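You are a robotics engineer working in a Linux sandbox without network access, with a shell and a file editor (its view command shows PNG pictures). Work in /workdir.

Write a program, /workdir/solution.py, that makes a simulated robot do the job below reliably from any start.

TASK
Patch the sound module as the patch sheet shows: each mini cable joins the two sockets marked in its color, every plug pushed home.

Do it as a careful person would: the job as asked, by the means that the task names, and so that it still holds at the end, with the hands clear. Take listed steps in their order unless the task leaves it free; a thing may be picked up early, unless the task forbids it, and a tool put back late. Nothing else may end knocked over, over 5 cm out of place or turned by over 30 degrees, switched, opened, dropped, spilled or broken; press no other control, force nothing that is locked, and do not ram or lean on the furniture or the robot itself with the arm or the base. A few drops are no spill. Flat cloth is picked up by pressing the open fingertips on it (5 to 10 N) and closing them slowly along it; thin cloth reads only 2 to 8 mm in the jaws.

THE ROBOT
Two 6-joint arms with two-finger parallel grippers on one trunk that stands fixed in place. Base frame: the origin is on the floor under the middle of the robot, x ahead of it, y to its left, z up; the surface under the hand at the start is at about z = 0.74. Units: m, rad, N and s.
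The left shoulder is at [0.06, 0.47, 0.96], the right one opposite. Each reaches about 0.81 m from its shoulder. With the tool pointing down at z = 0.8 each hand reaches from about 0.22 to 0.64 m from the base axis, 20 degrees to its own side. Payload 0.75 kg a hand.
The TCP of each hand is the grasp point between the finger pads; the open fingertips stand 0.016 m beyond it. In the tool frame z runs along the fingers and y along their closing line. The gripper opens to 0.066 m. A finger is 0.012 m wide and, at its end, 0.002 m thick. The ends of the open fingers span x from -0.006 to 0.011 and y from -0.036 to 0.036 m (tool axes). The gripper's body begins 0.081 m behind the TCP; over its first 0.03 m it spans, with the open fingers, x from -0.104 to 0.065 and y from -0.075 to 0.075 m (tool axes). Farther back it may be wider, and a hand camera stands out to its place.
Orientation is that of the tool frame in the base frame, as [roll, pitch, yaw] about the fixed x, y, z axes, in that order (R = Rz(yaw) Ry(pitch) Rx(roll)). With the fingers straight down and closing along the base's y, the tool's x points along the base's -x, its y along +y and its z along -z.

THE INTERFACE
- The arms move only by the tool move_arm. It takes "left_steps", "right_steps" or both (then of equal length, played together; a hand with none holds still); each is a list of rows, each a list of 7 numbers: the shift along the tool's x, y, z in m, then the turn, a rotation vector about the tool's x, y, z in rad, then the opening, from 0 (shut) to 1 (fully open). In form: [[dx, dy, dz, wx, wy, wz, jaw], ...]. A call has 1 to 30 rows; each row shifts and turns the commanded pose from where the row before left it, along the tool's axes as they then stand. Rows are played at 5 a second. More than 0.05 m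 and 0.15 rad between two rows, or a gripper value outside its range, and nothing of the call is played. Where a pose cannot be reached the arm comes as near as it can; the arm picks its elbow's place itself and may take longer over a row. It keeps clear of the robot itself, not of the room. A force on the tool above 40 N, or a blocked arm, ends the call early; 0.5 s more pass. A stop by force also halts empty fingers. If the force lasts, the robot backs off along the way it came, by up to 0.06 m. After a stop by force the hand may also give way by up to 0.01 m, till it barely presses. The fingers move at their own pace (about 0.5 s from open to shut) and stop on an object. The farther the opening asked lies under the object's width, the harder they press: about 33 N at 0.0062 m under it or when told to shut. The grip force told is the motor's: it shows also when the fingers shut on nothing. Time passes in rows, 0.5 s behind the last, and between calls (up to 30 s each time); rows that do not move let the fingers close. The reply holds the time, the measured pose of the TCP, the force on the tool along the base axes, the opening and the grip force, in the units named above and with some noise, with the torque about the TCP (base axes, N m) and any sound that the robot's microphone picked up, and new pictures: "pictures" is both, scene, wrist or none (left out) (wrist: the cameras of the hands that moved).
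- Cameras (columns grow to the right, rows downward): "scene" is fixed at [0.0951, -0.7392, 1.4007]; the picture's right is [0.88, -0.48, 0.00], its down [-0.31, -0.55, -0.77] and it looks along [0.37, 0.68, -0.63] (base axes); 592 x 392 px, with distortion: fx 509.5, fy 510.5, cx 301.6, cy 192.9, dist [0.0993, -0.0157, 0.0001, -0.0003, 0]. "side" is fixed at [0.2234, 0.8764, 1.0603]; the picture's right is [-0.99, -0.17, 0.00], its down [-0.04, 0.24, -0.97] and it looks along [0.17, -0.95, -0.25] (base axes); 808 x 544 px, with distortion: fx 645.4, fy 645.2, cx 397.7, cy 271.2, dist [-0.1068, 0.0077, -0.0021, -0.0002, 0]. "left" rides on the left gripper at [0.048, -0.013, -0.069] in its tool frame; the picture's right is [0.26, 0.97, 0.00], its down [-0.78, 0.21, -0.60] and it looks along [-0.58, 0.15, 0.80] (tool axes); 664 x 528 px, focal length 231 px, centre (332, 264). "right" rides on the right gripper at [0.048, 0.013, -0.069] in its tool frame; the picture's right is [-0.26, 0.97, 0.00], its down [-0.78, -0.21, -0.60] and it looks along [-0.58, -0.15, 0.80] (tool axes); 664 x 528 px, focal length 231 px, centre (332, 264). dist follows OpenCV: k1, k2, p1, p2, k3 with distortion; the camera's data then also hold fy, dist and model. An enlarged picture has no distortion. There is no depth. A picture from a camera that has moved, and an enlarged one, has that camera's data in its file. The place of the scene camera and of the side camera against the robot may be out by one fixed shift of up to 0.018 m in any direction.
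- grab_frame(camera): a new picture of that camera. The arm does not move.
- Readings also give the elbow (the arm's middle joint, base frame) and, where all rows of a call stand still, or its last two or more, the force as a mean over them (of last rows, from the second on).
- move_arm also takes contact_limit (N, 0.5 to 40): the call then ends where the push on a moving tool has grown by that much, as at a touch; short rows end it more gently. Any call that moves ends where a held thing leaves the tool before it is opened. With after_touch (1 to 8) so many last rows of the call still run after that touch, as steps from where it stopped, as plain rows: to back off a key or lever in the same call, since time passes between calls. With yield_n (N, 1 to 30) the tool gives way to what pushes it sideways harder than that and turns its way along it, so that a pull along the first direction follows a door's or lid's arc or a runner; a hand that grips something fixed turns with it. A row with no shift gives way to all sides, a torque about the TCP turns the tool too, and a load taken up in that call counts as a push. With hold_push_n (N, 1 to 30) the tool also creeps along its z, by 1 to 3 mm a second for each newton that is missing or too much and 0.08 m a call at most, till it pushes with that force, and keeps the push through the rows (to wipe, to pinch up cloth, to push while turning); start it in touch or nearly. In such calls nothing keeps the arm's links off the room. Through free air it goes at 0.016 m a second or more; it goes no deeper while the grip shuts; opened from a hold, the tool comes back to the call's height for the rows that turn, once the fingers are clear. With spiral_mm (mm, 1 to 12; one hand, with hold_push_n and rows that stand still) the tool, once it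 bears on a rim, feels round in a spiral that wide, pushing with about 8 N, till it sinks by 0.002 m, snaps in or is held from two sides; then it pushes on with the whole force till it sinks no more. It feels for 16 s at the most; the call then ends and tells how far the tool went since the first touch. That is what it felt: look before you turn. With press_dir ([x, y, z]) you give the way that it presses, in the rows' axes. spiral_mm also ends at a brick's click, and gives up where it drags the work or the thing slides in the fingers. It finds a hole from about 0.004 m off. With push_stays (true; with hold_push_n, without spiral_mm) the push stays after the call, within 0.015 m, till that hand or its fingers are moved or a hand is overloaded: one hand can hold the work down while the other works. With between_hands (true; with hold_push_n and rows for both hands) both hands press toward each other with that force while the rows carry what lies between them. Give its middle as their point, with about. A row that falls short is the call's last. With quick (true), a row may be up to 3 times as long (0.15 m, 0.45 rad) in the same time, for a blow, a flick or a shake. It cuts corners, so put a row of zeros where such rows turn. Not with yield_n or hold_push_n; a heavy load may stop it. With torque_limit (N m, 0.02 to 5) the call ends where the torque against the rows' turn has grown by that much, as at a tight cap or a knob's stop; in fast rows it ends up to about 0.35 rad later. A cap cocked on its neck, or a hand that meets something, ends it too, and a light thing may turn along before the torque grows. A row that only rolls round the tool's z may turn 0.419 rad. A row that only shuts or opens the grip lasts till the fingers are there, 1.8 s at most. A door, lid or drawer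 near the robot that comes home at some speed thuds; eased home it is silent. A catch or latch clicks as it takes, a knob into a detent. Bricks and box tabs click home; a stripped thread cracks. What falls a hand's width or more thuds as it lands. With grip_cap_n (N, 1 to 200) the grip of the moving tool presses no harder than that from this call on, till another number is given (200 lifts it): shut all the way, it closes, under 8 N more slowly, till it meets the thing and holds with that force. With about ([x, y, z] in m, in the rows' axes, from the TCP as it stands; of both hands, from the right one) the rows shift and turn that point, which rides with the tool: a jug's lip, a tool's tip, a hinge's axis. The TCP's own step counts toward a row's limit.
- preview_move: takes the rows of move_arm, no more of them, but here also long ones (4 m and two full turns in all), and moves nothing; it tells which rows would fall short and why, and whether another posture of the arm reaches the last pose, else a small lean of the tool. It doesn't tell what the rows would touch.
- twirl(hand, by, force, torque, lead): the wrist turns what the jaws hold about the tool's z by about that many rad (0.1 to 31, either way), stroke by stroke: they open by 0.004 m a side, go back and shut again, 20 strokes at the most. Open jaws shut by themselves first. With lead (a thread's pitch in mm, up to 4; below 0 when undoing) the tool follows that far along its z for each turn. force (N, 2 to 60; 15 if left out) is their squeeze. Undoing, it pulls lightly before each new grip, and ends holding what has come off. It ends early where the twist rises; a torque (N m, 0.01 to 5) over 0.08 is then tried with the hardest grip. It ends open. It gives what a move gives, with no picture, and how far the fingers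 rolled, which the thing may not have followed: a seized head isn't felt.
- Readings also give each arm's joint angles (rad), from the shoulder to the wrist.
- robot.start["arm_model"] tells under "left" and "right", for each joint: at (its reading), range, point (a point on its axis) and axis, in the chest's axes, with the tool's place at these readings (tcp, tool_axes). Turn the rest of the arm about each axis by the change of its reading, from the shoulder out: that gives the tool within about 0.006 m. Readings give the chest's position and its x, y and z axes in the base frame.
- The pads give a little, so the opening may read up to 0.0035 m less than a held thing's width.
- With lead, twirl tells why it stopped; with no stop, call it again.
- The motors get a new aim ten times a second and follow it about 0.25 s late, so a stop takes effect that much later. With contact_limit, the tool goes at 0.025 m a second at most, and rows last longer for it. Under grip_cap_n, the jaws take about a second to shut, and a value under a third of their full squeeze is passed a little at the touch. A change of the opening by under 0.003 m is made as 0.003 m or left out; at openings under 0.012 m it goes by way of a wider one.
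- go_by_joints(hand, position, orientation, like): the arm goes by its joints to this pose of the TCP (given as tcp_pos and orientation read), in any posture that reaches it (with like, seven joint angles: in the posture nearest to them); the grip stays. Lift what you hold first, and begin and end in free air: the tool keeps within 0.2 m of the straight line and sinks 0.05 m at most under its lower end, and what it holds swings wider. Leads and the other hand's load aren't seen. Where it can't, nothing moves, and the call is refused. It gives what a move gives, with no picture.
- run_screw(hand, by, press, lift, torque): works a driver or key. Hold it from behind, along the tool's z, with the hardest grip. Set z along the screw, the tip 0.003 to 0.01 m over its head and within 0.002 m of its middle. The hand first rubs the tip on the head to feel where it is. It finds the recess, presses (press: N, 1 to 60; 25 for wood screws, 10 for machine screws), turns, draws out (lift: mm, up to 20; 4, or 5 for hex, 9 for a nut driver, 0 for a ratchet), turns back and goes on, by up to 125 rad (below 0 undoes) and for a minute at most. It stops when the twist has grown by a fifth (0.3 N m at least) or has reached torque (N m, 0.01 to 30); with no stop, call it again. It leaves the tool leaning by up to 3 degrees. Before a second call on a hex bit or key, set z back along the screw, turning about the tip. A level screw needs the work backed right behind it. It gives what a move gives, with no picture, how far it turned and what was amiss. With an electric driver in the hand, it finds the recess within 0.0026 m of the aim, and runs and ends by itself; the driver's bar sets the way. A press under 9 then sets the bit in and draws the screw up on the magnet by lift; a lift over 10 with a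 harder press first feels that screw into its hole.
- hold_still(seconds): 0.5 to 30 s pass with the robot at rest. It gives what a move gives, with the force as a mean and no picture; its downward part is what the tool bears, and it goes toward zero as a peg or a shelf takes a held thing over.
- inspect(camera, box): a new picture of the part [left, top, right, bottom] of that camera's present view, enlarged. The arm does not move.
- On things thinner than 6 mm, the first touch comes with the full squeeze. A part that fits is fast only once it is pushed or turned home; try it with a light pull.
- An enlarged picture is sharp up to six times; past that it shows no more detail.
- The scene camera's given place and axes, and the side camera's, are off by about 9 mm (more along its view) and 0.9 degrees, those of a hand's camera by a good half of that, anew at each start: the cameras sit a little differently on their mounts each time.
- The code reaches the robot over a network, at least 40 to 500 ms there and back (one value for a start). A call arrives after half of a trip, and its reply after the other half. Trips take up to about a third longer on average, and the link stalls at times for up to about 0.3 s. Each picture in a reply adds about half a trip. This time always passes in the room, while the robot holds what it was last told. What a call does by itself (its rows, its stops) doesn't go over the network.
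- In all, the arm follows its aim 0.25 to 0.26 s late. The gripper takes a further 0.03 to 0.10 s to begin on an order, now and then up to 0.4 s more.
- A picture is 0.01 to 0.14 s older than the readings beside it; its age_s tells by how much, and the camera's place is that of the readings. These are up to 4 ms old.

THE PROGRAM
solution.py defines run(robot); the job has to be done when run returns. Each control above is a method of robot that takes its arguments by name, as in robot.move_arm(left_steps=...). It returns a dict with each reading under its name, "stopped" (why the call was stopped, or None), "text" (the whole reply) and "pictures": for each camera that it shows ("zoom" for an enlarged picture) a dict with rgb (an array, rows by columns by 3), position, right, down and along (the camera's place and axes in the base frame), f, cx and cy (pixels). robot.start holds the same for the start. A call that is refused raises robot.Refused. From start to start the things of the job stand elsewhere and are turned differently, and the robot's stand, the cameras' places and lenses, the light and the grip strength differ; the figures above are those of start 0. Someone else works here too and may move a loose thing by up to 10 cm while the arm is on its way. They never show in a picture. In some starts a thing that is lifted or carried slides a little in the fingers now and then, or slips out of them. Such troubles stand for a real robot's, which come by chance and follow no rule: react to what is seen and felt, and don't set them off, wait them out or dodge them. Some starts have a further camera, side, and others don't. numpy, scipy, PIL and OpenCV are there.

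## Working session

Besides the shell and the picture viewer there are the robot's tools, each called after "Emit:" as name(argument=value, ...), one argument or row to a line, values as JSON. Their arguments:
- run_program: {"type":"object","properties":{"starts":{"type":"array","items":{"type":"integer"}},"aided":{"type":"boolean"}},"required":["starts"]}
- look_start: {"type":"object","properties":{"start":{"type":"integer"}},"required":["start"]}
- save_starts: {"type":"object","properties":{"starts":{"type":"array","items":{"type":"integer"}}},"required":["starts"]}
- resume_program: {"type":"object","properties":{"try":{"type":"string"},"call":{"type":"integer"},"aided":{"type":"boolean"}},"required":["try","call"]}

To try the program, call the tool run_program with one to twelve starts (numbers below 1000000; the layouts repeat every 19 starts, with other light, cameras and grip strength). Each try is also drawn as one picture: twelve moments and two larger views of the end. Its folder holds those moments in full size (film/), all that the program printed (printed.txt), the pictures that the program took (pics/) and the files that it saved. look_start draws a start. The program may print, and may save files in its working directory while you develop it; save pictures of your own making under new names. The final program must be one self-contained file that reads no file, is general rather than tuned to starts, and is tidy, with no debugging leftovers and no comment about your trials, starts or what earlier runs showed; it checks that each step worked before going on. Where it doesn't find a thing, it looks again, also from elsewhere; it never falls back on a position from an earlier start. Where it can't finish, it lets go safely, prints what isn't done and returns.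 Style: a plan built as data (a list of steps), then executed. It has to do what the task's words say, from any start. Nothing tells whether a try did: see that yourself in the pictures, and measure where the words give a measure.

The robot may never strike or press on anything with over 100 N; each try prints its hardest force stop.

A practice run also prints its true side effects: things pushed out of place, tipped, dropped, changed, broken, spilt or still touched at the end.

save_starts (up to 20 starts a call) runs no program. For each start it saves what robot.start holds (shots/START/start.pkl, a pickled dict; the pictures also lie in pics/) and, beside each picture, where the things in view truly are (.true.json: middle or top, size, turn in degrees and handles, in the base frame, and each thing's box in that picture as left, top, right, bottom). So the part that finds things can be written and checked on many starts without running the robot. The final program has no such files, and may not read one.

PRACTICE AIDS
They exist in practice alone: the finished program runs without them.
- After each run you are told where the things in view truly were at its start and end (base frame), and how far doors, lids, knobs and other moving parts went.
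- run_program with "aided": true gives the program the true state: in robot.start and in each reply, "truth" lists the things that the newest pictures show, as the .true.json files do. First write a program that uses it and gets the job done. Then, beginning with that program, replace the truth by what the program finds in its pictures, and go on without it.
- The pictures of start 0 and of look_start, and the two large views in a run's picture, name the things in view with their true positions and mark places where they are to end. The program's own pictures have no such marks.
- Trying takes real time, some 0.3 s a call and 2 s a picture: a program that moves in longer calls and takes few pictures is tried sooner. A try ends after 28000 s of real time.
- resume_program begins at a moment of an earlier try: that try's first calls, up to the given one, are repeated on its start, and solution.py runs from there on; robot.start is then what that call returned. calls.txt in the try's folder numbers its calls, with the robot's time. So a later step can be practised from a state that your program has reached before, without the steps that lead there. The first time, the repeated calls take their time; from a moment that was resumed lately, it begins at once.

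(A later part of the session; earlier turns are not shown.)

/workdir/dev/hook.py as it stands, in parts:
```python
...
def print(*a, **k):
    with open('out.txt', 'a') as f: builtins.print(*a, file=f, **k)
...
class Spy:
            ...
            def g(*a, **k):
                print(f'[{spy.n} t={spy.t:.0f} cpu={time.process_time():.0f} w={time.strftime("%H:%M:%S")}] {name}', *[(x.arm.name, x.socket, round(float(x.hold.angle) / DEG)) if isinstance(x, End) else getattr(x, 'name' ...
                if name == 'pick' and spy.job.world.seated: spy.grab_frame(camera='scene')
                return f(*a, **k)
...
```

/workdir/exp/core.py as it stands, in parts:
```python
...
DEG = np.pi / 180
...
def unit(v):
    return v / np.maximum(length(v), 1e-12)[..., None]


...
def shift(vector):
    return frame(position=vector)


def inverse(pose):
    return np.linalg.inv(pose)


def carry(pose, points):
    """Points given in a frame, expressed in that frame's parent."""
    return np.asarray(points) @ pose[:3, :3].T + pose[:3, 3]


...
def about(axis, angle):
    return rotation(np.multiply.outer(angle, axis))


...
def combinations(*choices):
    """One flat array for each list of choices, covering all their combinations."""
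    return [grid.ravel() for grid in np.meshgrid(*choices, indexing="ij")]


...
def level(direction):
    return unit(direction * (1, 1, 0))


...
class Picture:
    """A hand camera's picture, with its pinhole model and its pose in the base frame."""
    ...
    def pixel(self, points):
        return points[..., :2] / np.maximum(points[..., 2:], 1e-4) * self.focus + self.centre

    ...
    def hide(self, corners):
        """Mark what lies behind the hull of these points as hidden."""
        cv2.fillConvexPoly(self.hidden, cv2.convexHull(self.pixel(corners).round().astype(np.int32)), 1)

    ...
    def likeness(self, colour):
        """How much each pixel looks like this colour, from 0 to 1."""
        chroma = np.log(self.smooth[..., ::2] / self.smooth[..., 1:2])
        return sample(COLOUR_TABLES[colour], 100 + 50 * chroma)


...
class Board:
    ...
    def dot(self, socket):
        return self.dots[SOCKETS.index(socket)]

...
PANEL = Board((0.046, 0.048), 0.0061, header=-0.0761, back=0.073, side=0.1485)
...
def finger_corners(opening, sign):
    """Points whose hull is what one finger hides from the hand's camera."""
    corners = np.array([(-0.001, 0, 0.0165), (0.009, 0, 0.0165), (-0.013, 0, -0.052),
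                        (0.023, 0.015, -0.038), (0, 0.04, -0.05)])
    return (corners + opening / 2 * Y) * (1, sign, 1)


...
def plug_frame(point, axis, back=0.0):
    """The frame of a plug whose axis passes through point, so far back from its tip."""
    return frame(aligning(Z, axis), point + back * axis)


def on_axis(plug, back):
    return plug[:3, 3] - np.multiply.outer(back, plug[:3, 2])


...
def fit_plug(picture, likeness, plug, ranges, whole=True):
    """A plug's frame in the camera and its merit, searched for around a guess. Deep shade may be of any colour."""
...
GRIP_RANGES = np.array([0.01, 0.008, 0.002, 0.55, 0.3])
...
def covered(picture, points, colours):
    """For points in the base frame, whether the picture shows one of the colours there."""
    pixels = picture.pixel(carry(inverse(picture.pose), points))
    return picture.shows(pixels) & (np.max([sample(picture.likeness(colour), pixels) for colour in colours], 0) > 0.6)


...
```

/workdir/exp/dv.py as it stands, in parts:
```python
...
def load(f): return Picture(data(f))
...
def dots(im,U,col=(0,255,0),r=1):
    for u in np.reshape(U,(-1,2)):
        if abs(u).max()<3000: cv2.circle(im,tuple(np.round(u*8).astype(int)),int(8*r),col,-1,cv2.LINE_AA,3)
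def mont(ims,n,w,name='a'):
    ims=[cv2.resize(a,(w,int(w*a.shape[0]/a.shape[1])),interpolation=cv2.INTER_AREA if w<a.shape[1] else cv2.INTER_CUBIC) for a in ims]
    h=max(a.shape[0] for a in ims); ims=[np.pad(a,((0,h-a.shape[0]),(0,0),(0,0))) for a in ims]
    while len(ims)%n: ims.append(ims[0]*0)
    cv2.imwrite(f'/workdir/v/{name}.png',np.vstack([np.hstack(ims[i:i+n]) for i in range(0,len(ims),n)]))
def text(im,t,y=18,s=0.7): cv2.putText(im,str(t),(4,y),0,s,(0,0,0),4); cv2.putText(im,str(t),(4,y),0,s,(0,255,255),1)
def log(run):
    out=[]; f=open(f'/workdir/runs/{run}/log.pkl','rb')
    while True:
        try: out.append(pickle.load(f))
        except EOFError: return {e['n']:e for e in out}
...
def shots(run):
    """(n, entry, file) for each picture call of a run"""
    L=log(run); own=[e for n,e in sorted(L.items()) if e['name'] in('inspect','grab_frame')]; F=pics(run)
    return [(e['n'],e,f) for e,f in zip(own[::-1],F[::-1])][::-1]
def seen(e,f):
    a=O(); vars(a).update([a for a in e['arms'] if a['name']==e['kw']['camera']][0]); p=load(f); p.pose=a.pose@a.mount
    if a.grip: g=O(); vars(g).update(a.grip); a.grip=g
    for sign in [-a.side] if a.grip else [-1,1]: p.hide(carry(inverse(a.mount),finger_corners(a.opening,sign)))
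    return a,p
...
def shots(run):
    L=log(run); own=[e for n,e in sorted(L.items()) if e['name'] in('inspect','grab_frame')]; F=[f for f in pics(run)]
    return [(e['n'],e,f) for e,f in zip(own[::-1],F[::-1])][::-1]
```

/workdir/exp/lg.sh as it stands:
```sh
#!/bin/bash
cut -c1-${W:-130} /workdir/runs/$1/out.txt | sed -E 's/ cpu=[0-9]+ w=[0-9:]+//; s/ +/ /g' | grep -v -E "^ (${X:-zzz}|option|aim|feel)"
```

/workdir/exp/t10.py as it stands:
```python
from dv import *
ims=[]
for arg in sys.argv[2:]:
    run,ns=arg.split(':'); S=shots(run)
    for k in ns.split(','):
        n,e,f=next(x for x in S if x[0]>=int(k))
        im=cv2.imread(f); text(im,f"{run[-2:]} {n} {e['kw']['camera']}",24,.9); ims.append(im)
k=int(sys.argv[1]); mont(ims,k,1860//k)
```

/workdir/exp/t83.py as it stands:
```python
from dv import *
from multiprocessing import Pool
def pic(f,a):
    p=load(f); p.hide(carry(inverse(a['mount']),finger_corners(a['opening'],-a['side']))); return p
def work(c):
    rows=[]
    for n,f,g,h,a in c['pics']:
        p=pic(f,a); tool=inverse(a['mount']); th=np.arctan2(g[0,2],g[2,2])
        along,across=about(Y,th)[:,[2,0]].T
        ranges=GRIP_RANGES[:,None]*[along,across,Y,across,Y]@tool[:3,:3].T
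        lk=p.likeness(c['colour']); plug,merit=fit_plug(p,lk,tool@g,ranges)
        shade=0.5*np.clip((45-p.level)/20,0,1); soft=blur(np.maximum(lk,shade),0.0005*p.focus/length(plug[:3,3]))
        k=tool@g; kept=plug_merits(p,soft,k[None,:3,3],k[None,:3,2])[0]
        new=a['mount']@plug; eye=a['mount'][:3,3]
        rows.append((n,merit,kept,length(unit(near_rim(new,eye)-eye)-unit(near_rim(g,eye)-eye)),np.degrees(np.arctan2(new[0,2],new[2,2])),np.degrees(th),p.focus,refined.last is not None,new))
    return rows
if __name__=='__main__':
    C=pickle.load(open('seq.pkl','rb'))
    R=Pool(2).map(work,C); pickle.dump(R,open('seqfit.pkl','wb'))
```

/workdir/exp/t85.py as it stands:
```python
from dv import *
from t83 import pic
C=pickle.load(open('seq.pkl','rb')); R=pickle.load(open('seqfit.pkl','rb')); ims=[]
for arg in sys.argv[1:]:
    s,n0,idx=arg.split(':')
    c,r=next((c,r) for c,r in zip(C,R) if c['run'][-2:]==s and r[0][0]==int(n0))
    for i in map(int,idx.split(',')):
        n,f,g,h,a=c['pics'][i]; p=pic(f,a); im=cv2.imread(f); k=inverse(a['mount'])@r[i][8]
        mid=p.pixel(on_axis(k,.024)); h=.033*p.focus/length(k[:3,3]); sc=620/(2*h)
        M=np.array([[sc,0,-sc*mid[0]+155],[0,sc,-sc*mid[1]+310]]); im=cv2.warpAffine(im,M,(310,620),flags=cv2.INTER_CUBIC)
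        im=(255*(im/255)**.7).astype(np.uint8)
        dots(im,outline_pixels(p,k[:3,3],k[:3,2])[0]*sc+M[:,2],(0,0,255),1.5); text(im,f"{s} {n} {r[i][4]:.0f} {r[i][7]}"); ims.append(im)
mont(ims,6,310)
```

View /workdir/v/a.png

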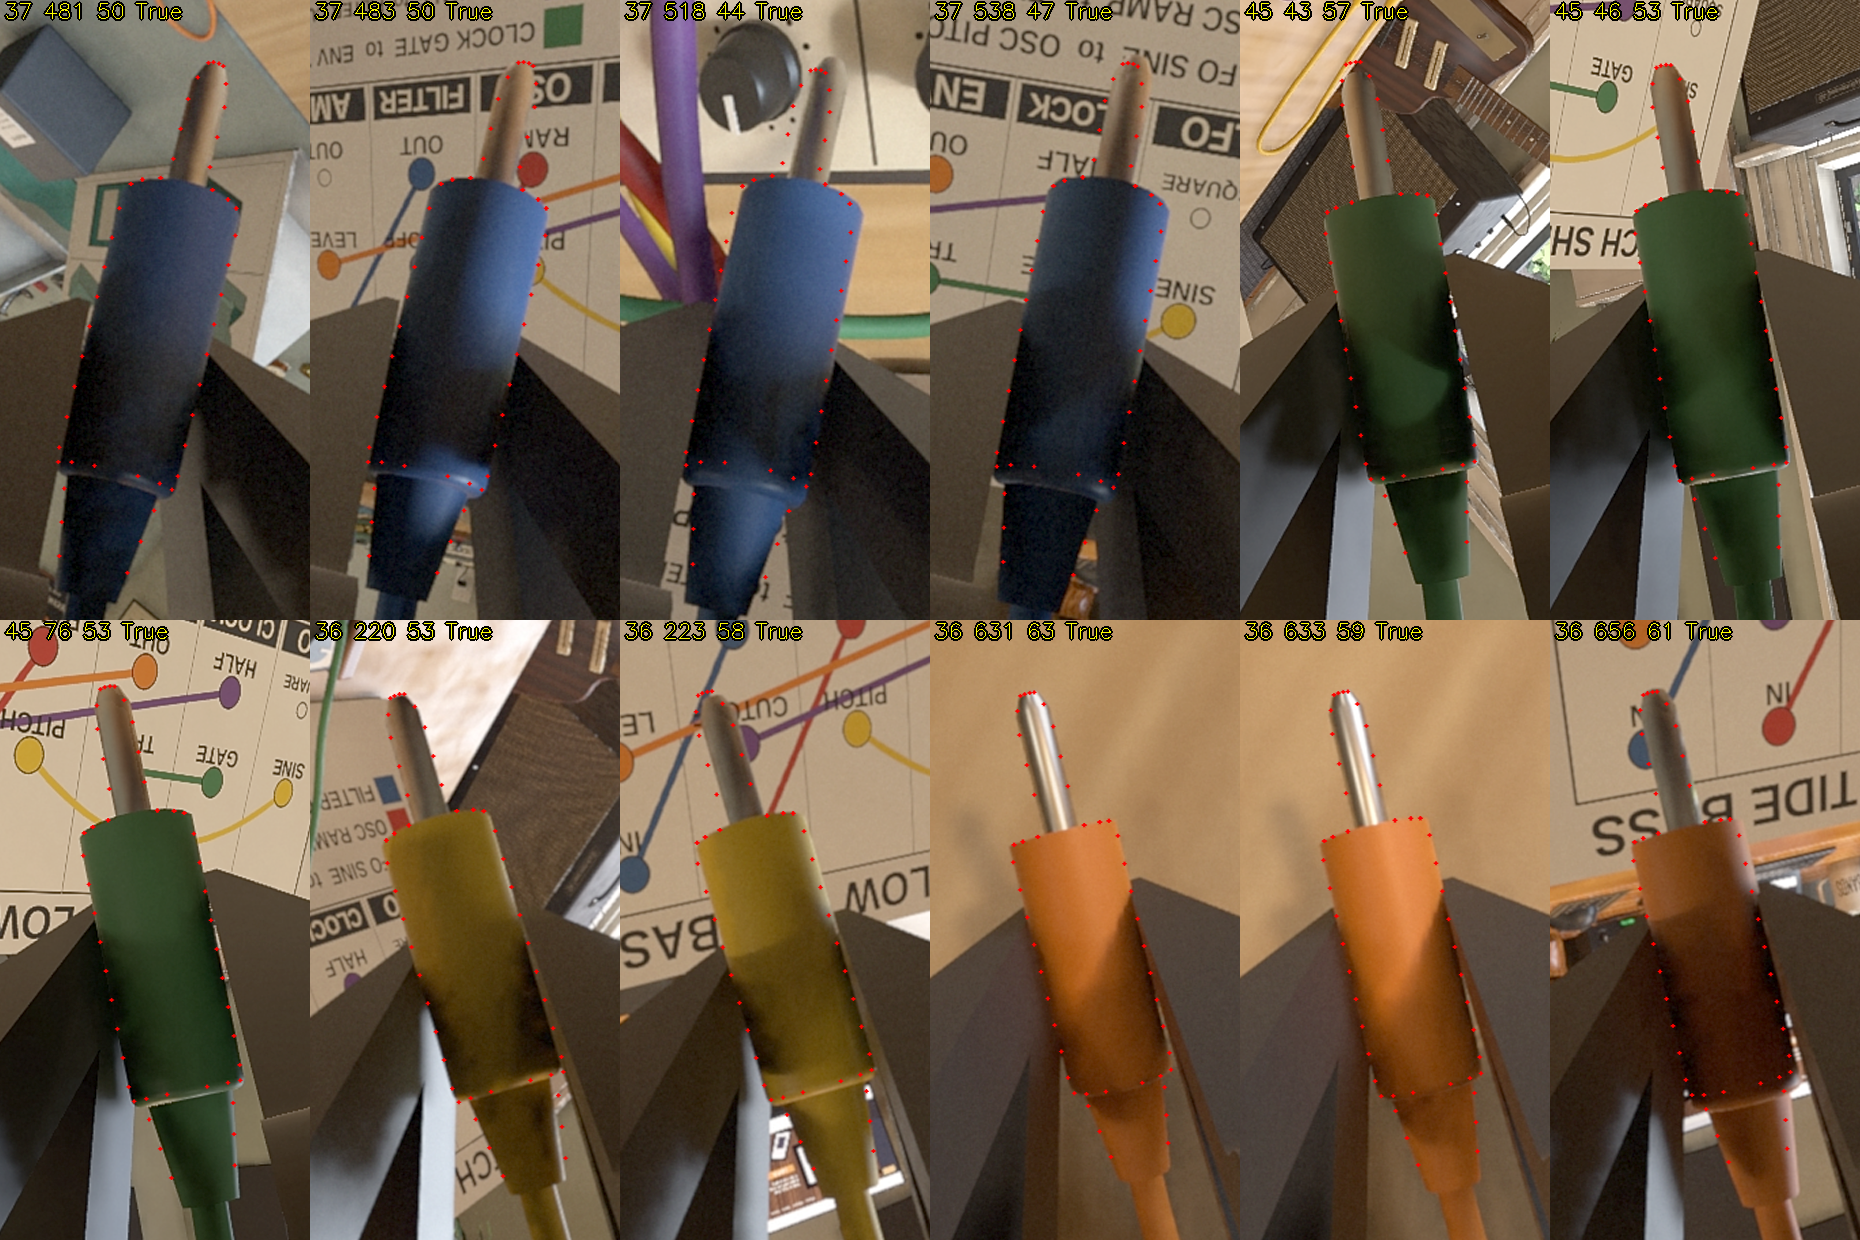

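```bash
cd /workdir/exp; cat > t86.py <<'E'
from dv import *
from t83 import pic
from multiprocessing import Pool
def crop(p,a,F=620):
    # fixed virtual camera round the fingertips
    mid=carry(inverse(a['mount']),np.array([.0045,0,.008])); c=mid[:2]/mid[2]*F; W,H=300,560
    sc=F/p.focus; cen=np.array([W/2,H/2])-c
    M=np.array([[sc,0,cen[0]-sc*p.centre[0]],[0,sc,cen[1]-sc*p.centre[1]]])
    return cv2.warpAffine(p.rgb,M,(W,H),flags=cv2.INTER_CUBIC,borderMode=cv2.BORDER_REPLICATE),cen
def merged(ims,cen,a,F=620,how=np.median):
    p=Picture(dict(rgb=how(ims,0),f=F,cx=cen[0]+.5,cy=cen[1]+.5,right=X,down=Y,along=Z,position=(0,0,0)))
    p.hide(carry(inverse(a['mount']),finger_corners(a['opening'],-a['side']))); return p
def fit(p,c,a,g):
    tool=inverse(a['mount']); along,across=about(Y,np.arctan2(g[0,2],g[2,2]))[:,[2,0]].T
    plug,m=fit_plug(p,p.likeness(c['colour']),tool@g,GRIP_RANGES[:,None]*[along,across,Y,across,Y]@tool[:3,:3].T); return a['mount']@plug,m
def work(cr):
    c,r=cr
    last=c['lands'][0] if c['lands'] else 1e9
    idx=[i for i,x in enumerate(r) if x[0]<last]
    i0=max([i for i in idx if r[i][1]-r[i][2]>.33]+[0]); idx=[i for i in idx if i>=i0]
    a=c['pics'][idx[-1]][4]; g=c['pics'][idx[-1]][3]
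    crops=[crop(pic(c['pics'][i][1],a),a) for i in idx]; ims=[x[0] for x in crops]
    out=dict(online=g,last=r[idx[-1]][8])
    def med(ii):
        t,b=np.median([on_axis(r[i][8],np.array([0,.04])) for i in ii],0); return plug_frame(t,unit(t-b))
    out['median']=med(idx); out['median5']=med(idx[-5:])
    out['close']=med([i for i in idx if r[i][6]>450] or idx)
    pm=merged(ims,crops[0][1],a); out['image']=fit(pm,c,a,g)[0]
    out['mean']=fit(merged(ims,crops[0][1],a,how=np.mean),c,a,g)[0]
    return out,len(idx),pm.rgb.astype(np.uint8)
if __name__=='__main__':
    C=pickle.load(open('seq.pkl','rb')); R=pickle.load(open('seqfit.pkl','rb'))
    D=[(c,r) for c,r in zip(C,R) if c['truth']]
    E=Pool(2).map(work,D)
    for k in E[0][0]:
        err=[]
        for (c,r),(e,_,_) in zip(D,E):
            T=c['truth'][0]; eye=(T@c['pics'][0][4]['mount'])[:3,3]; tip=(T@e[k])[:3,3]; s=level(tip-eye)
            err.append((tip@s,tip@np.cross(Z,s)))
        err=np.array(err)*1e3; m=np.median(err,0); print(k,m.round(2),err.std(0).round(2),np.percentile(abs(err-m),[50,80,95],axis=0).T.round(2).tolist())
    mont([e[2][:,:,::-1] for e in E[::5]],9,206)
E
time python3 t86.py
```

```text
online [0.59 0.02] [1.62 0.49] [[0.7, 1.74, 2.8], [0.27, 0.55, 1.08]]
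last [0.94 0.04] [1.65 0.49] [[0.88, 1.63, 2.72], [0.29, 0.57, 1.06]]
median [0.63 0.02] [1.45 0.49] [[0.79, 1.43, 2.52], [0.3, 0.56, 1.11]]
median5 [0.73 0.02] [1.5  0.51] [[0.77, 1.49, 2.62], [0.33, 0.57, 1.09]]
close [0.94 0.17] [1.68 0.74] [[1.02, 1.86, 2.64], [0.49, 1.07, 1.37]]
image [ 0.71 -0.01] [1.84 0.55] [[0.79, 1.81, 3.21], [0.36, 0.66, 1.18]]
mean [0.98 0.05] [1.88 0.59] [[1.15, 1.9, 2.84], [0.32, 0.64, 1.17]]
real	0m21.558s
user	0m39.302s
sys	0m0.530s
```

```bash
cd /workdir/exp; python3 t85.py 46:384:4,5,6,7 39:406:4,5,6,14 38:399:3,8,16,22; python3 - <<'E'
import pickle
C=pickle.load(open('/workdir/exp/seq.pkl','rb')); R=pickle.load(open('/workdir/exp/seqfit.pkl','rb'))
for c,r in zip(C,R):
    if (c['run'][-2:],r[0][0]) in(('46',384),('39',406),('38',399),('43',648)): print(' '.join(f'{x[1]:.2f}' for x in r))
import numpy as np
print(np.percentile([x[1] for r in R for x in r],[1,2,5,10,25,50,75]))
E
```

```text
1.27 1.22 0.98 0.86 0.89 0.89 0.87 0.85 0.88 1.01 0.92 0.85 0.94 0.96 0.77 0.79 0.85 0.81 1.09 0.81 0.97 0.95 0.86 0.93 1.02 1.08 0.92 1.00 0.94 0.85 0.92 0.89 0.96 0.89 0.86 1.02 1.04 1.18 1.11 1.04 1.03 0.95 0.97 0.94
0.99 1.08 1.15 0.98 0.77 0.73 0.71 0.72 0.82 0.87 0.84 1.18 0.93 0.70 0.68 0.67 0.67 0.71 0.67 0.86 0.85 0.64 0.62 1.15 1.13 1.10 1.13 1.12 1.18 1.08 0.86 1.12 1.22 1.15 1.04 0.84 0.78
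0.64 0.88 0.90 0.79 0.71 0.77 0.81 0.78 0.78 0.85 0.76 0.78 0.80 0.80 0.79 0.79 0.75 0.83 0.76 0.77 0.78 0.80 0.74 0.75
1.03 1.05 1.05 1.17 1.21 0.69 0.61 0.63 0.62 0.65 0.66 0.55 0.56
[0.67461147 0.76675477 0.84979174 0.91236011 0.98893959 1.06693648
 1.15196325]
```

View /workdir/v/a.png

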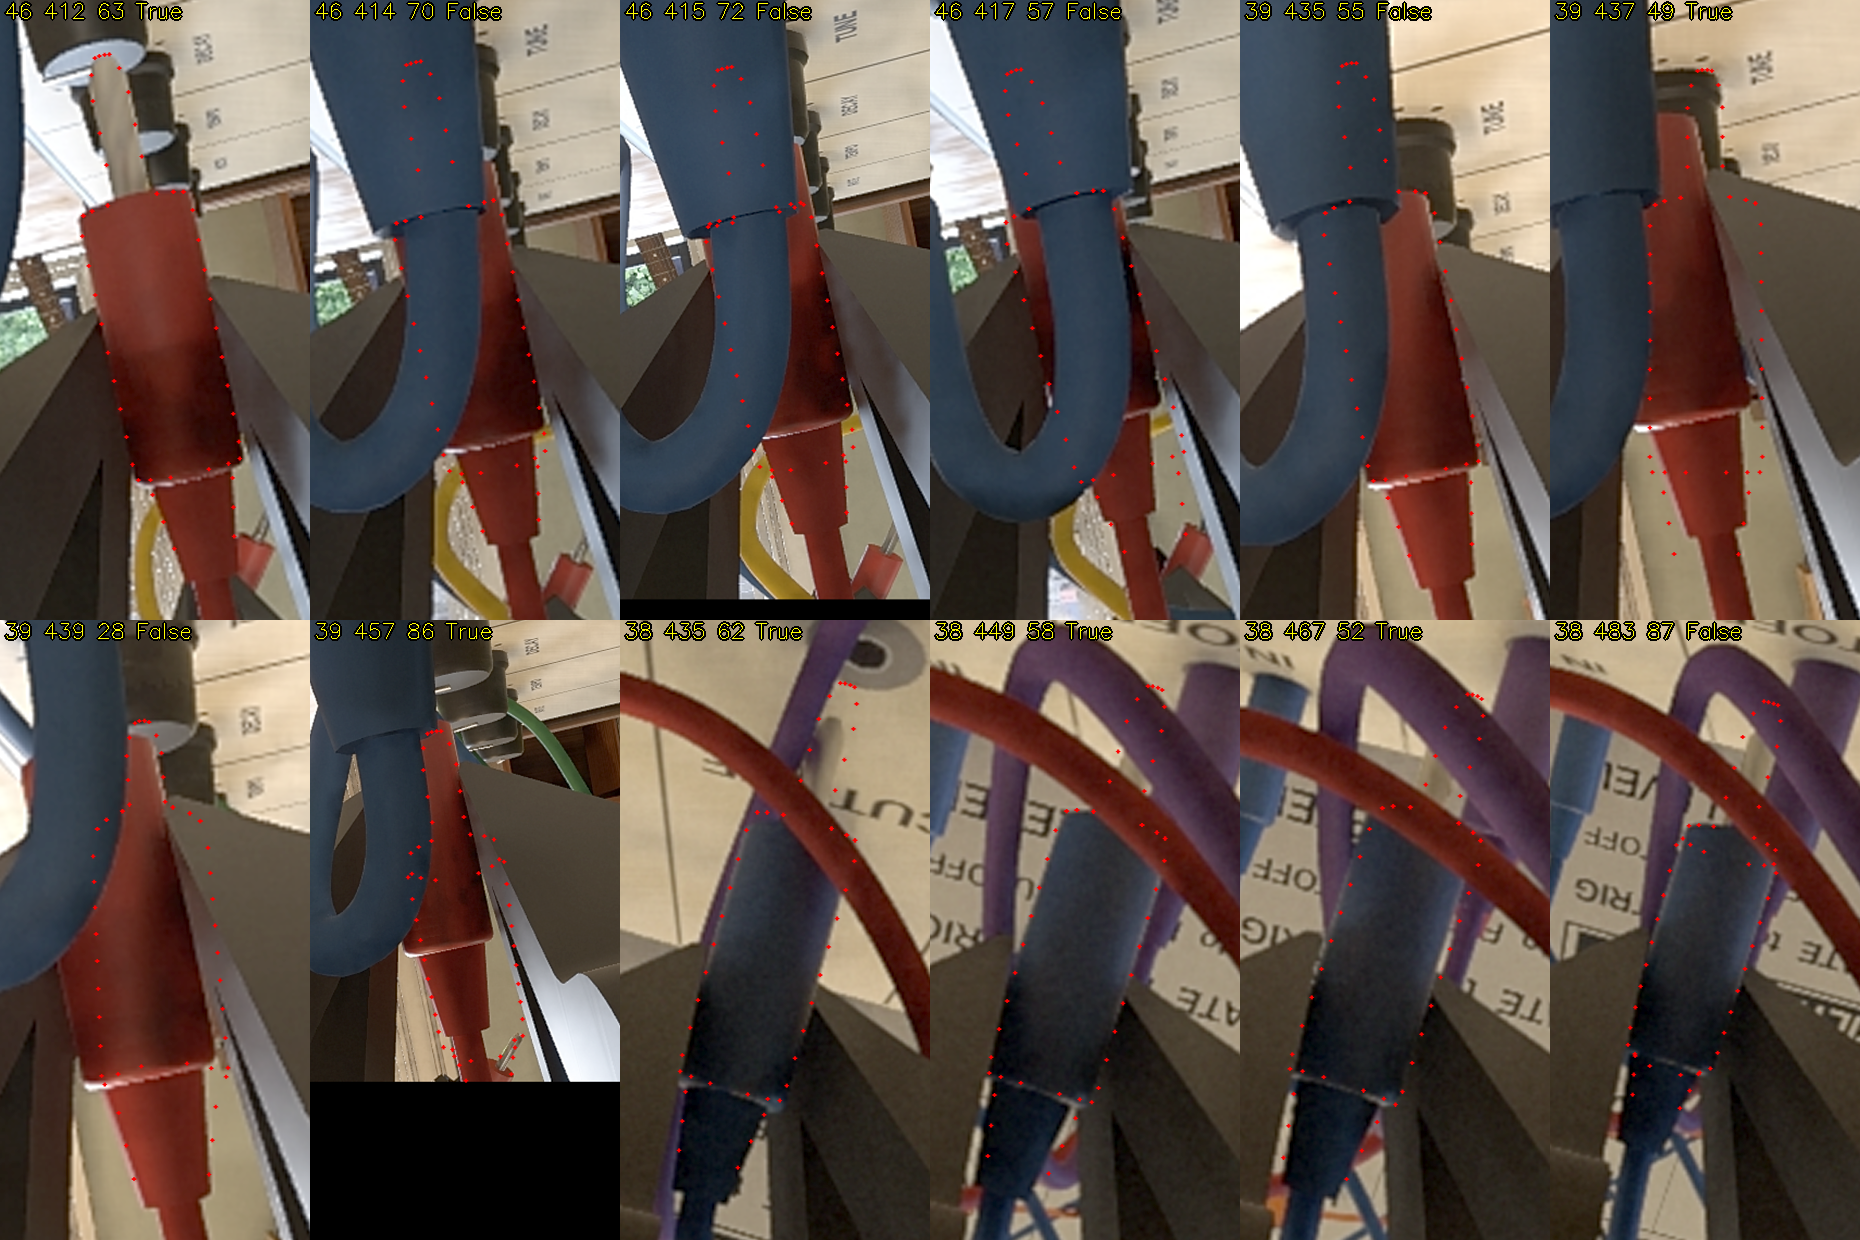

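```bash
cd /workdir/exp; cat > t87.py <<'E'
from dv import *
out=[]
for s in range(36,48):
    run=f'031_start{s}'; L=log(run); S={n:f for n,e,f in shots(run)}
    for k in (0,1):
        for n in sorted(L)[:-1]:
            if n+1 not in L or n not in S: continue
            e=L[n]; a=e['arms'][k]; b=L[n+1]['arms'][k]; g,h=a['grip'],b['grip']
            if e['name']=='inspect' and e['kw']['camera']==a['name'] and g and h and h['socket'] and not g['socket']:
                out.append((run,n,S[n],e,L[n+1]['panel_seen'][a['name']]@shift(PANEL.dot(h['socket'])),h['socket'],g['colour'],set(e['world']['entered'].values())-{g['colour']}))
pickle.dump(out,open('entered.pkl','wb')); print(len(out))
E
python3 t87.py; cat > t88.py <<'E'
from dv import *
rows=[]
r,t=combinations(np.array([.0035,.005,.0065]),np.arange(24)*15*DEG); ring=np.c_[r*np.cos(t),r*np.sin(t),0*r+.00175]
for run,n,f,e,P,sock,col,others in pickle.load(open('entered.pkl','rb')):
    if not others: continue
    a,p=seen(e,f); c=covered(p,carry(P,ring)[None],others)[0]
    rows.append((c.mean(),run,n,f,p,P,sock,col))
rows.sort(key=lambda x:-x[0]); print(len(rows),[round(float(x[0]),2) for x in rows[:30]]); ims=[]
for m,run,n,f,p,P,sock,col in rows[:15]:
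    im=cv2.imread(f); u=p.pixel(carry(inverse(p.pose)@P,ring)); mid=u.mean(0); sc=372/150
    M=np.array([[sc,0,-sc*mid[0]+186],[0,sc,-sc*mid[1]+150]]); im=cv2.warpAffine(im,M,(372,372),flags=cv2.INTER_CUBIC); dots(im,u*sc+M[:,2],(0,255,0),1); text(im,f'{run[-2:]} {n} {sock} {m:.2f}'); ims.append(im)
mont(ims,5,372)
E
python3 t88.py
```

```text
81
66 [0.49, 0.46, 0.44, 0.26, 0.26, 0.26, 0.12, 0.07, 0.06, 0.04, 0.03, 0.0, 0.0, 0.0, 0.0, 0.0, 0.0, 0.0, 0.0, 0.0, 0.0, 0.0, 0.0, 0.0, 0.0, 0.0, 0.0, 0.0, 0.0, 0.0]
```

View /workdir/v/a.png

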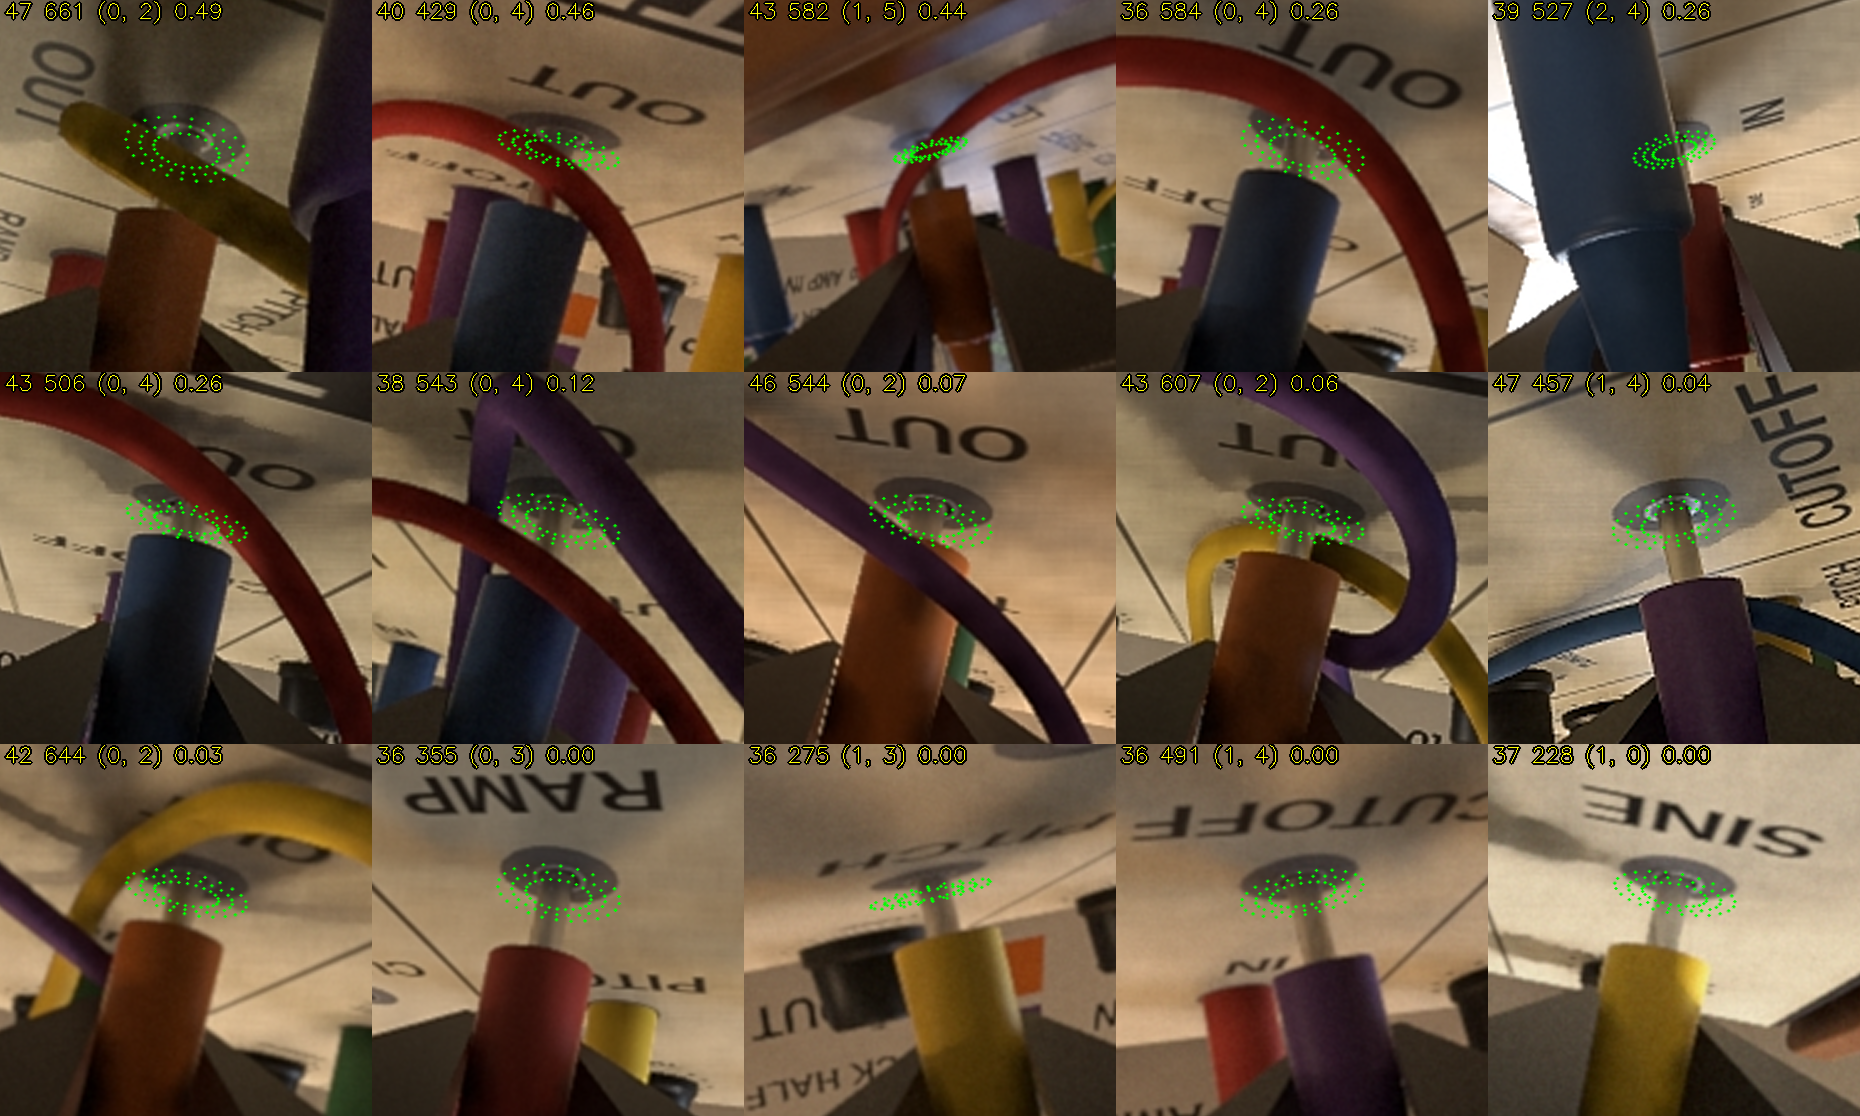

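```bash
cd /workdir/exp; python3 t10.py 4 031_start43:593,597,599,601,603,605,607,609,615,622,630,655; W=140 ./lg.sh 031_start43 | awk '/^\[59[0-9] /,0' | grep -v "grip " | head -48
```

```text
[594 t=818] hover ('left', (0, 2), 48)
 hover 1.61 [-0.93 0.61 1.87 1.61 0.62 -2.24]
 panel [ 7.6 3.3 -7.1] 307 0.75
[597 t=824] enter ('left', (0, 2), 48)
 pin [ 0.2 -1.6 31.7] [-1.8 -0.2] 164 0.54 [-3.6 2.6 1.5] 3
 pin [-0.7 -2.4 6.1] [ 0.4 -0. ] 161 0.56 [ 0.8 -0.3 1.8] 4
 try -0.3 [0. 0. 0.]
 pin [ 0.9 -0.7 5.3] [1.3 0. ] 158 0.55 [-1.1 3. 1.7] 5
 standing 0.91 [ 0.9 -0.1 -3.1] [3.1 1.1] rim 3.4 held [ 0.6 -0.3 -3.2] [-3.7 2.1 5. ]
 drive 5 False [ 0.1 0.5 -4.8] [-2.2 -0.2 7.4]
 standing 0.88 [ 0.7 0.5 -7. ] [3. 2.8] rim 7.3 held [ 1.3 -0.3 -7.3] [-2.2 -0.2 7.4]
[607 t=836] push_home ('left', (0, 2), 48)
 drive 30 False [-0.4 0.6 -6.7] [-7.5 3. 8.2]
 standing 0.85 [ 0.2 0.3 -11.3] [0.2 1.8] rim 11.3 held [ 1. -0.2 -11.8] [-7.5 3. 8.2]
[610 t=840] take_standing ('left', (0, 2), 48)
 standing 0.91 [ -0.6 0.1 -11.6] [-1.7 1.6] rim 11.6 held [ 1.6 2.5 -5.8] [ 3.1 -3.6 -3.6]
 shut 0.01 [-2.4 2.4 2.4]
 drive 34 False [-0.6 0.7 -2.5] [-4.8 6.3 5.5]
 standing 0.76 [ -0.6 0.6 -11.4] [-0.9 2.9] rim 11.4 held [ -0.5 -0.7 -15.2] [-4.8 6.3 5.5]
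[618 t=848] take_standing ('left', (0, 2), 48)
 standing 0.97 [ -0.2 0. -11.8] [-1. 1.6] rim 11.7 held [-0.9 -0.1 -8. ] [ 3.9 -2.9 -2.5]
 shut 0.0099 [-0.5 -0.2 0. ]
 drive 37 False [-0.8 -0.2 -2.1] [-0.5 1.3 0.6]
 standing 0.72 [ 0.6 0.5 -11.6] [2.2 1.8] rim 11.8 held [ -1.4 1.9 -18.6] [-0.5 1.3 0.6]
orange: the orange plug did not go home
[626 t=857] recover orange
[628 t=860] hover ('left', (0, 2), 48)
 hover 1.77 [-0.93 0.63 1.79 1.39 0.65 -2.07]
 panel [ 1.2 2.7 -7.7] 280 0.7
[630 t=861] push_home ('left', (0, 2), 48)
[630 t=861] take_standing ('left', (0, 2), 48)
 standing 1.0 [ 0.3 0.7 -11.7] [1. 2.5] rim 11.8 held [ -1.2 -2.6 -11.8] [-2.7 3.3 2. ]
 shut 0.0095 [-0.3 1. 1.6]
 drive 30 False [-0.7 -0.2 -2. ] [1. 1.5 5.4]
 standing 0.78 [ 0.3 0.6 -11.5] [1. 2.8] rim 11.6 held [ 0.7 0.1 -12. ] [1. 1.5 5.4]
[638 t=872] take_standing ('left', (0, 2), 48)
 standing 0.93 [ 2.9 0.7 -9.6] [5. 3.1] rim 9.4 held [-1.7 -0.7 -9.7] [ 1.8 -3.9 -2.8]
 shut 0.0094 [-1.7 0.6 0. ]
 drive 34 False [-0.4 0.9 -4.4] [-0.6 0.7 1.2]
 standing 0.63 [-1.1 -2.5 -3.8] [-1.1 -1.7] rim 3.9 held [ -1.6 -1.1 -19.4] [-0.6 0.7 1.2]
orange: the orange plug has left its socket
[645 t=878] recover orange
[650 t=884] hover ('left', (0, 2), 48)
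 hover 1.61 [-0.91 0.6 1.84 1.49 0.58 -2.09]
 STOPPED 651 stopped in row 4 (left hand): the force on the tool passed its limit at 40 N (the readings are from after the stop); the comm
orange: a move ended early (stopped in row 4 (left hand): the force on the tool passed its limit at 40 N (the readings are from after the st
[652 t=887] recover orange
 STOPPED 653 stopped in row 4 (left hand): the arm was blocked; the commanded pose is now the measured one
```

View /workdir/v/a.png

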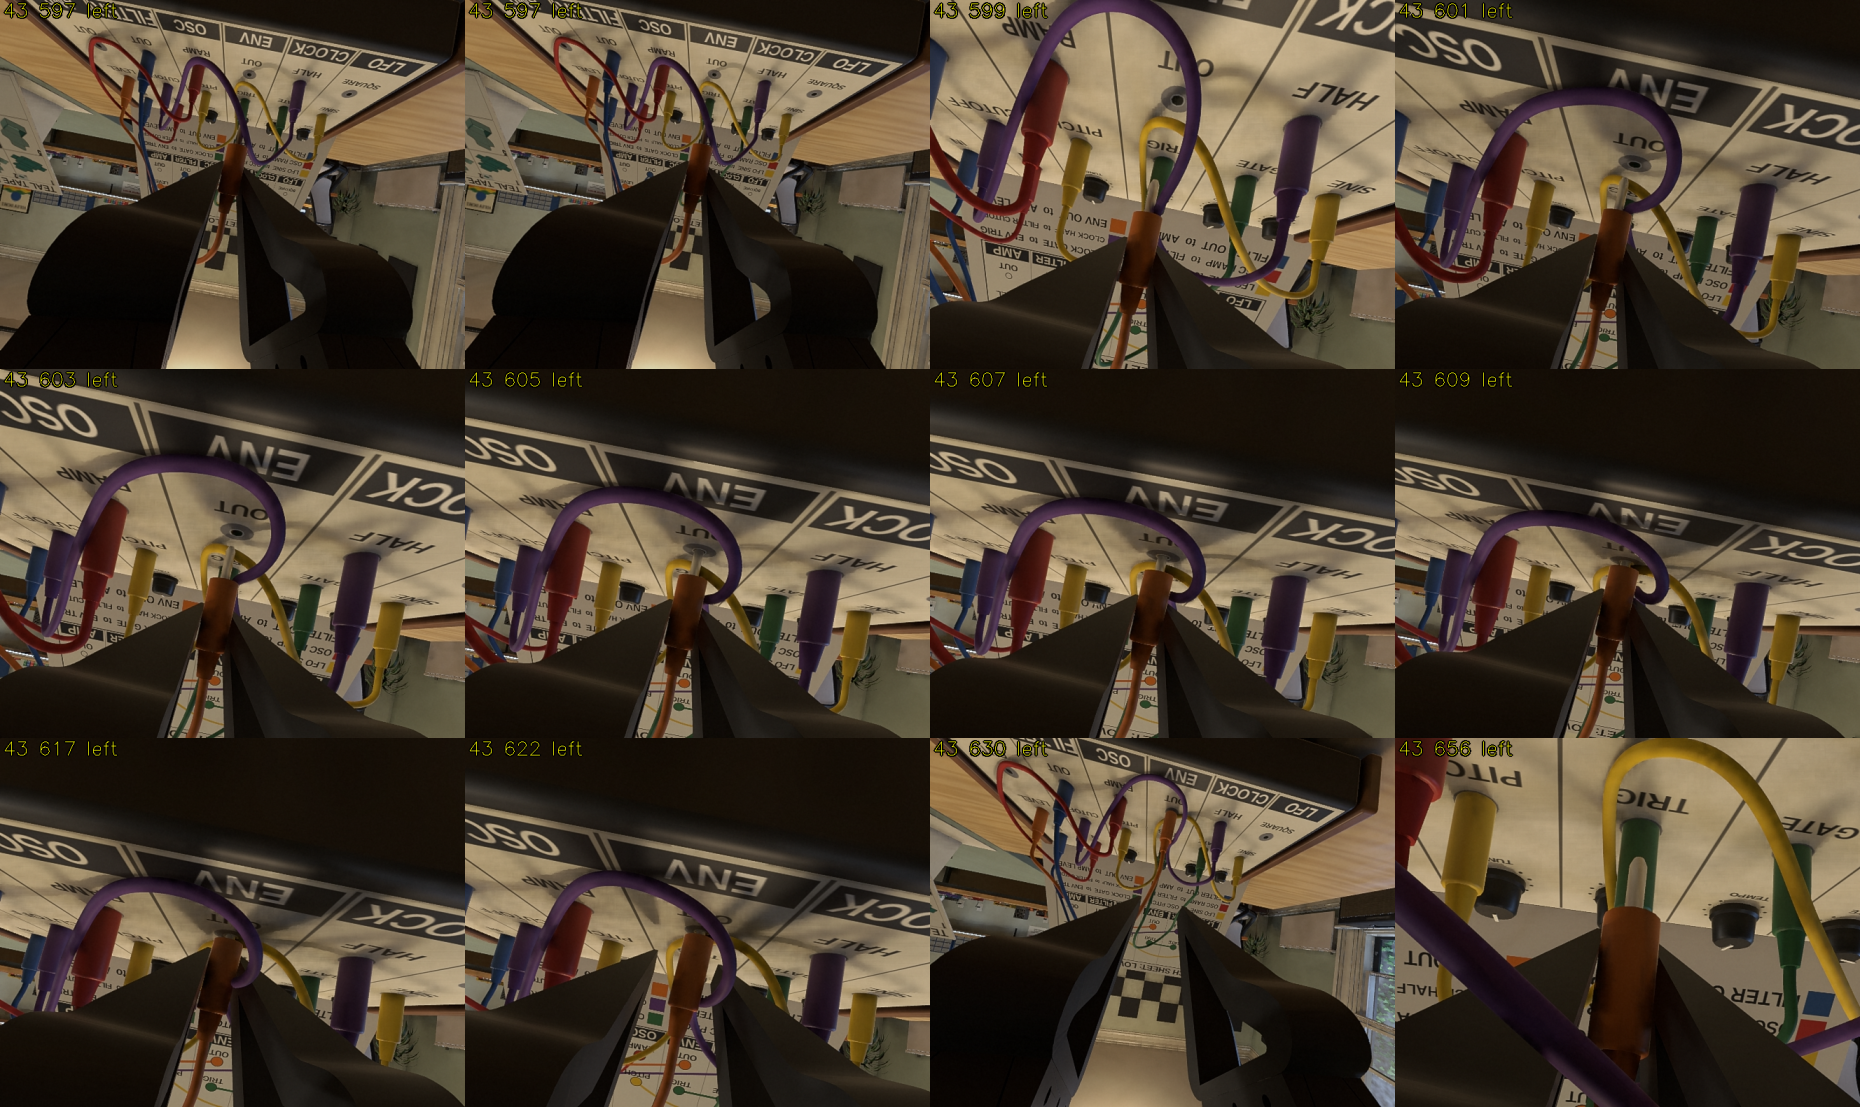

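```bash
cd /workdir/exp; cat > t89.py <<'E'
from dv import *
import re
out=[]
for s in range(36,48):
    run=f'031_start{s}'; L=log(run); S={n:f for n,e,f in shots(run)}
    heads=[(int(m[1]),m[2],m[3]) for l in open(f'/workdir/runs/{run}/out.txt') if (m:=re.match(r'\[(\d+) .*?\] (\w+)(.*)',l))]
    for (n0,name,arg),(n1,nxt,_) in zip(heads,heads[1:]+[(max(L)-1,'','')]):
        if name!='enter': continue
        hand,sock,_=eval(arg); k=int(hand=='right'); seq=[]
        for n in range(n0+1,n1+1):
            if n in S and n+1 in L and L[n]['kw']['camera']==hand and L[n]['kw'].get('box') and hand in L[n+1]['panel_seen']:
                e=L[n]; a=e['arms'][k]
                if not a['grip']: continue
                P=L[n+1]['panel_seen'][hand]@shift(PANEL.dot(sock))
                seq.append((n,S[n],e,P,(inverse(P)@a['pose']@a['grip']['plug'])[2,3],L[n]['panel_seen'][hand],not np.allclose(L[n]['panel_seen'][hand],L[n+1]['panel_seen'][hand])))
        if seq: out.append((run,sock,seq[0][2]['arms'][k]['grip']['colour'],set(seq[0][2]['world']['entered'].values()),seq,nxt))
pickle.dump(out,open('enters.pkl','wb')); print(len(out))
E
python3 t89.py; cat > t90.py <<'E'
from dv import *
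x,y,z=combinations(*[np.arange(-6,6.1,1)/1e3]*2,np.arange(2,15,1)/1e3); V=np.c_[x,y,z][np.hypot(x,y)<.0062]
rows=[]
for run,sock,col,others,seq,nxt in pickle.load(open('enters.pkl','rb')):
    others=others-{col}; seq=[s for s in seq if s[6]]
    if not others or len(seq)<2: continue
    def cov(s):
        a,p=seen(s[2],s[1]); return p,np.array([covered(p,carry(s[3],V)[None],[c])[0] for c in sorted(others)])
    hov=[s for s in seq[1:] if .002<s[4]<.015]
    if not hov: continue
    (p0,c0),(p1,c1),(p2,c2),(p3,c3)=cov(seq[0]),cov(hov[0]),cov(hov[-1]),cov(seq[-1])
    A=(c0&c1).any(0); B=(c2&c3).any(0)
    rows.append((A.sum(),B.sum(),run,sock,seq[0],hov[0],p0,p1,A))
rows.sort(key=lambda x:-x[0]); print(len(rows),[(r[2][-2:],r[3],int(r[0]),int(r[1])) for r in rows if r[0] or r[1]]); ims=[]
for a,b,run,sock,s0,s1,p0,p1,A in rows[:9]:
  for s,p in((s0,p0),(s1,p1)):
    im=cv2.imread(s[1]); u=p.pixel(carry(inverse(p.pose)@s[3],V)); mid=u.mean(0); sc=310/190
    M=np.array([[sc,0,-sc*mid[0]+155],[0,sc,-sc*mid[1]+150]]); im=cv2.warpAffine(im,M,(310,310),flags=cv2.INTER_CUBIC); dots(im,u[A]*sc+M[:,2],(0,255,0),1); text(im,f'{run[-2:]} {s[0]} {sock} {a}'); ims.append(im)
mont(ims,6,310)
E
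python3 t90.py
```

```text
150
119 [('39', (2, 4), 687, 325), ('40', (0, 4), 459, 129), ('42', (1, 4), 384, 28), ('36', (0, 1), 371, 9), ('43', (0, 2), 331, 435), ('46', (2, 4), 310, 1182), ('47', (0, 2), 228, 514), ('43', (0, 2), 172, 17), ('42', (1, 5), 71, 233), ('42', (1, 5), 54, 0), ('42', (1, 5), 51, 185), ('43', (1, 5), 36, 0), ('46', (1, 5), 32, 21), ('38', (1, 5), 14, 0), ('39', (2, 4), 14, 262), ('42', (0, 2), 3, 0), ('36', (1, 4), 0, 2), ('38', (0, 1), 0, 1), ('38', (0, 4), 0, 36), ('38', (0, 4), 0, 11), ('39', (1, 5), 0, 10), ('39', (1, 5), 0, 34), ('40', (0, 1), 0, 3), ('42', (0, 1), 0, 2), ('42', (2, 5), 0, 25), ('43', (1, 4), 0, 1), ('46', (0, 4), 0, 180), ('47', (1, 0), 0, 5)]
```

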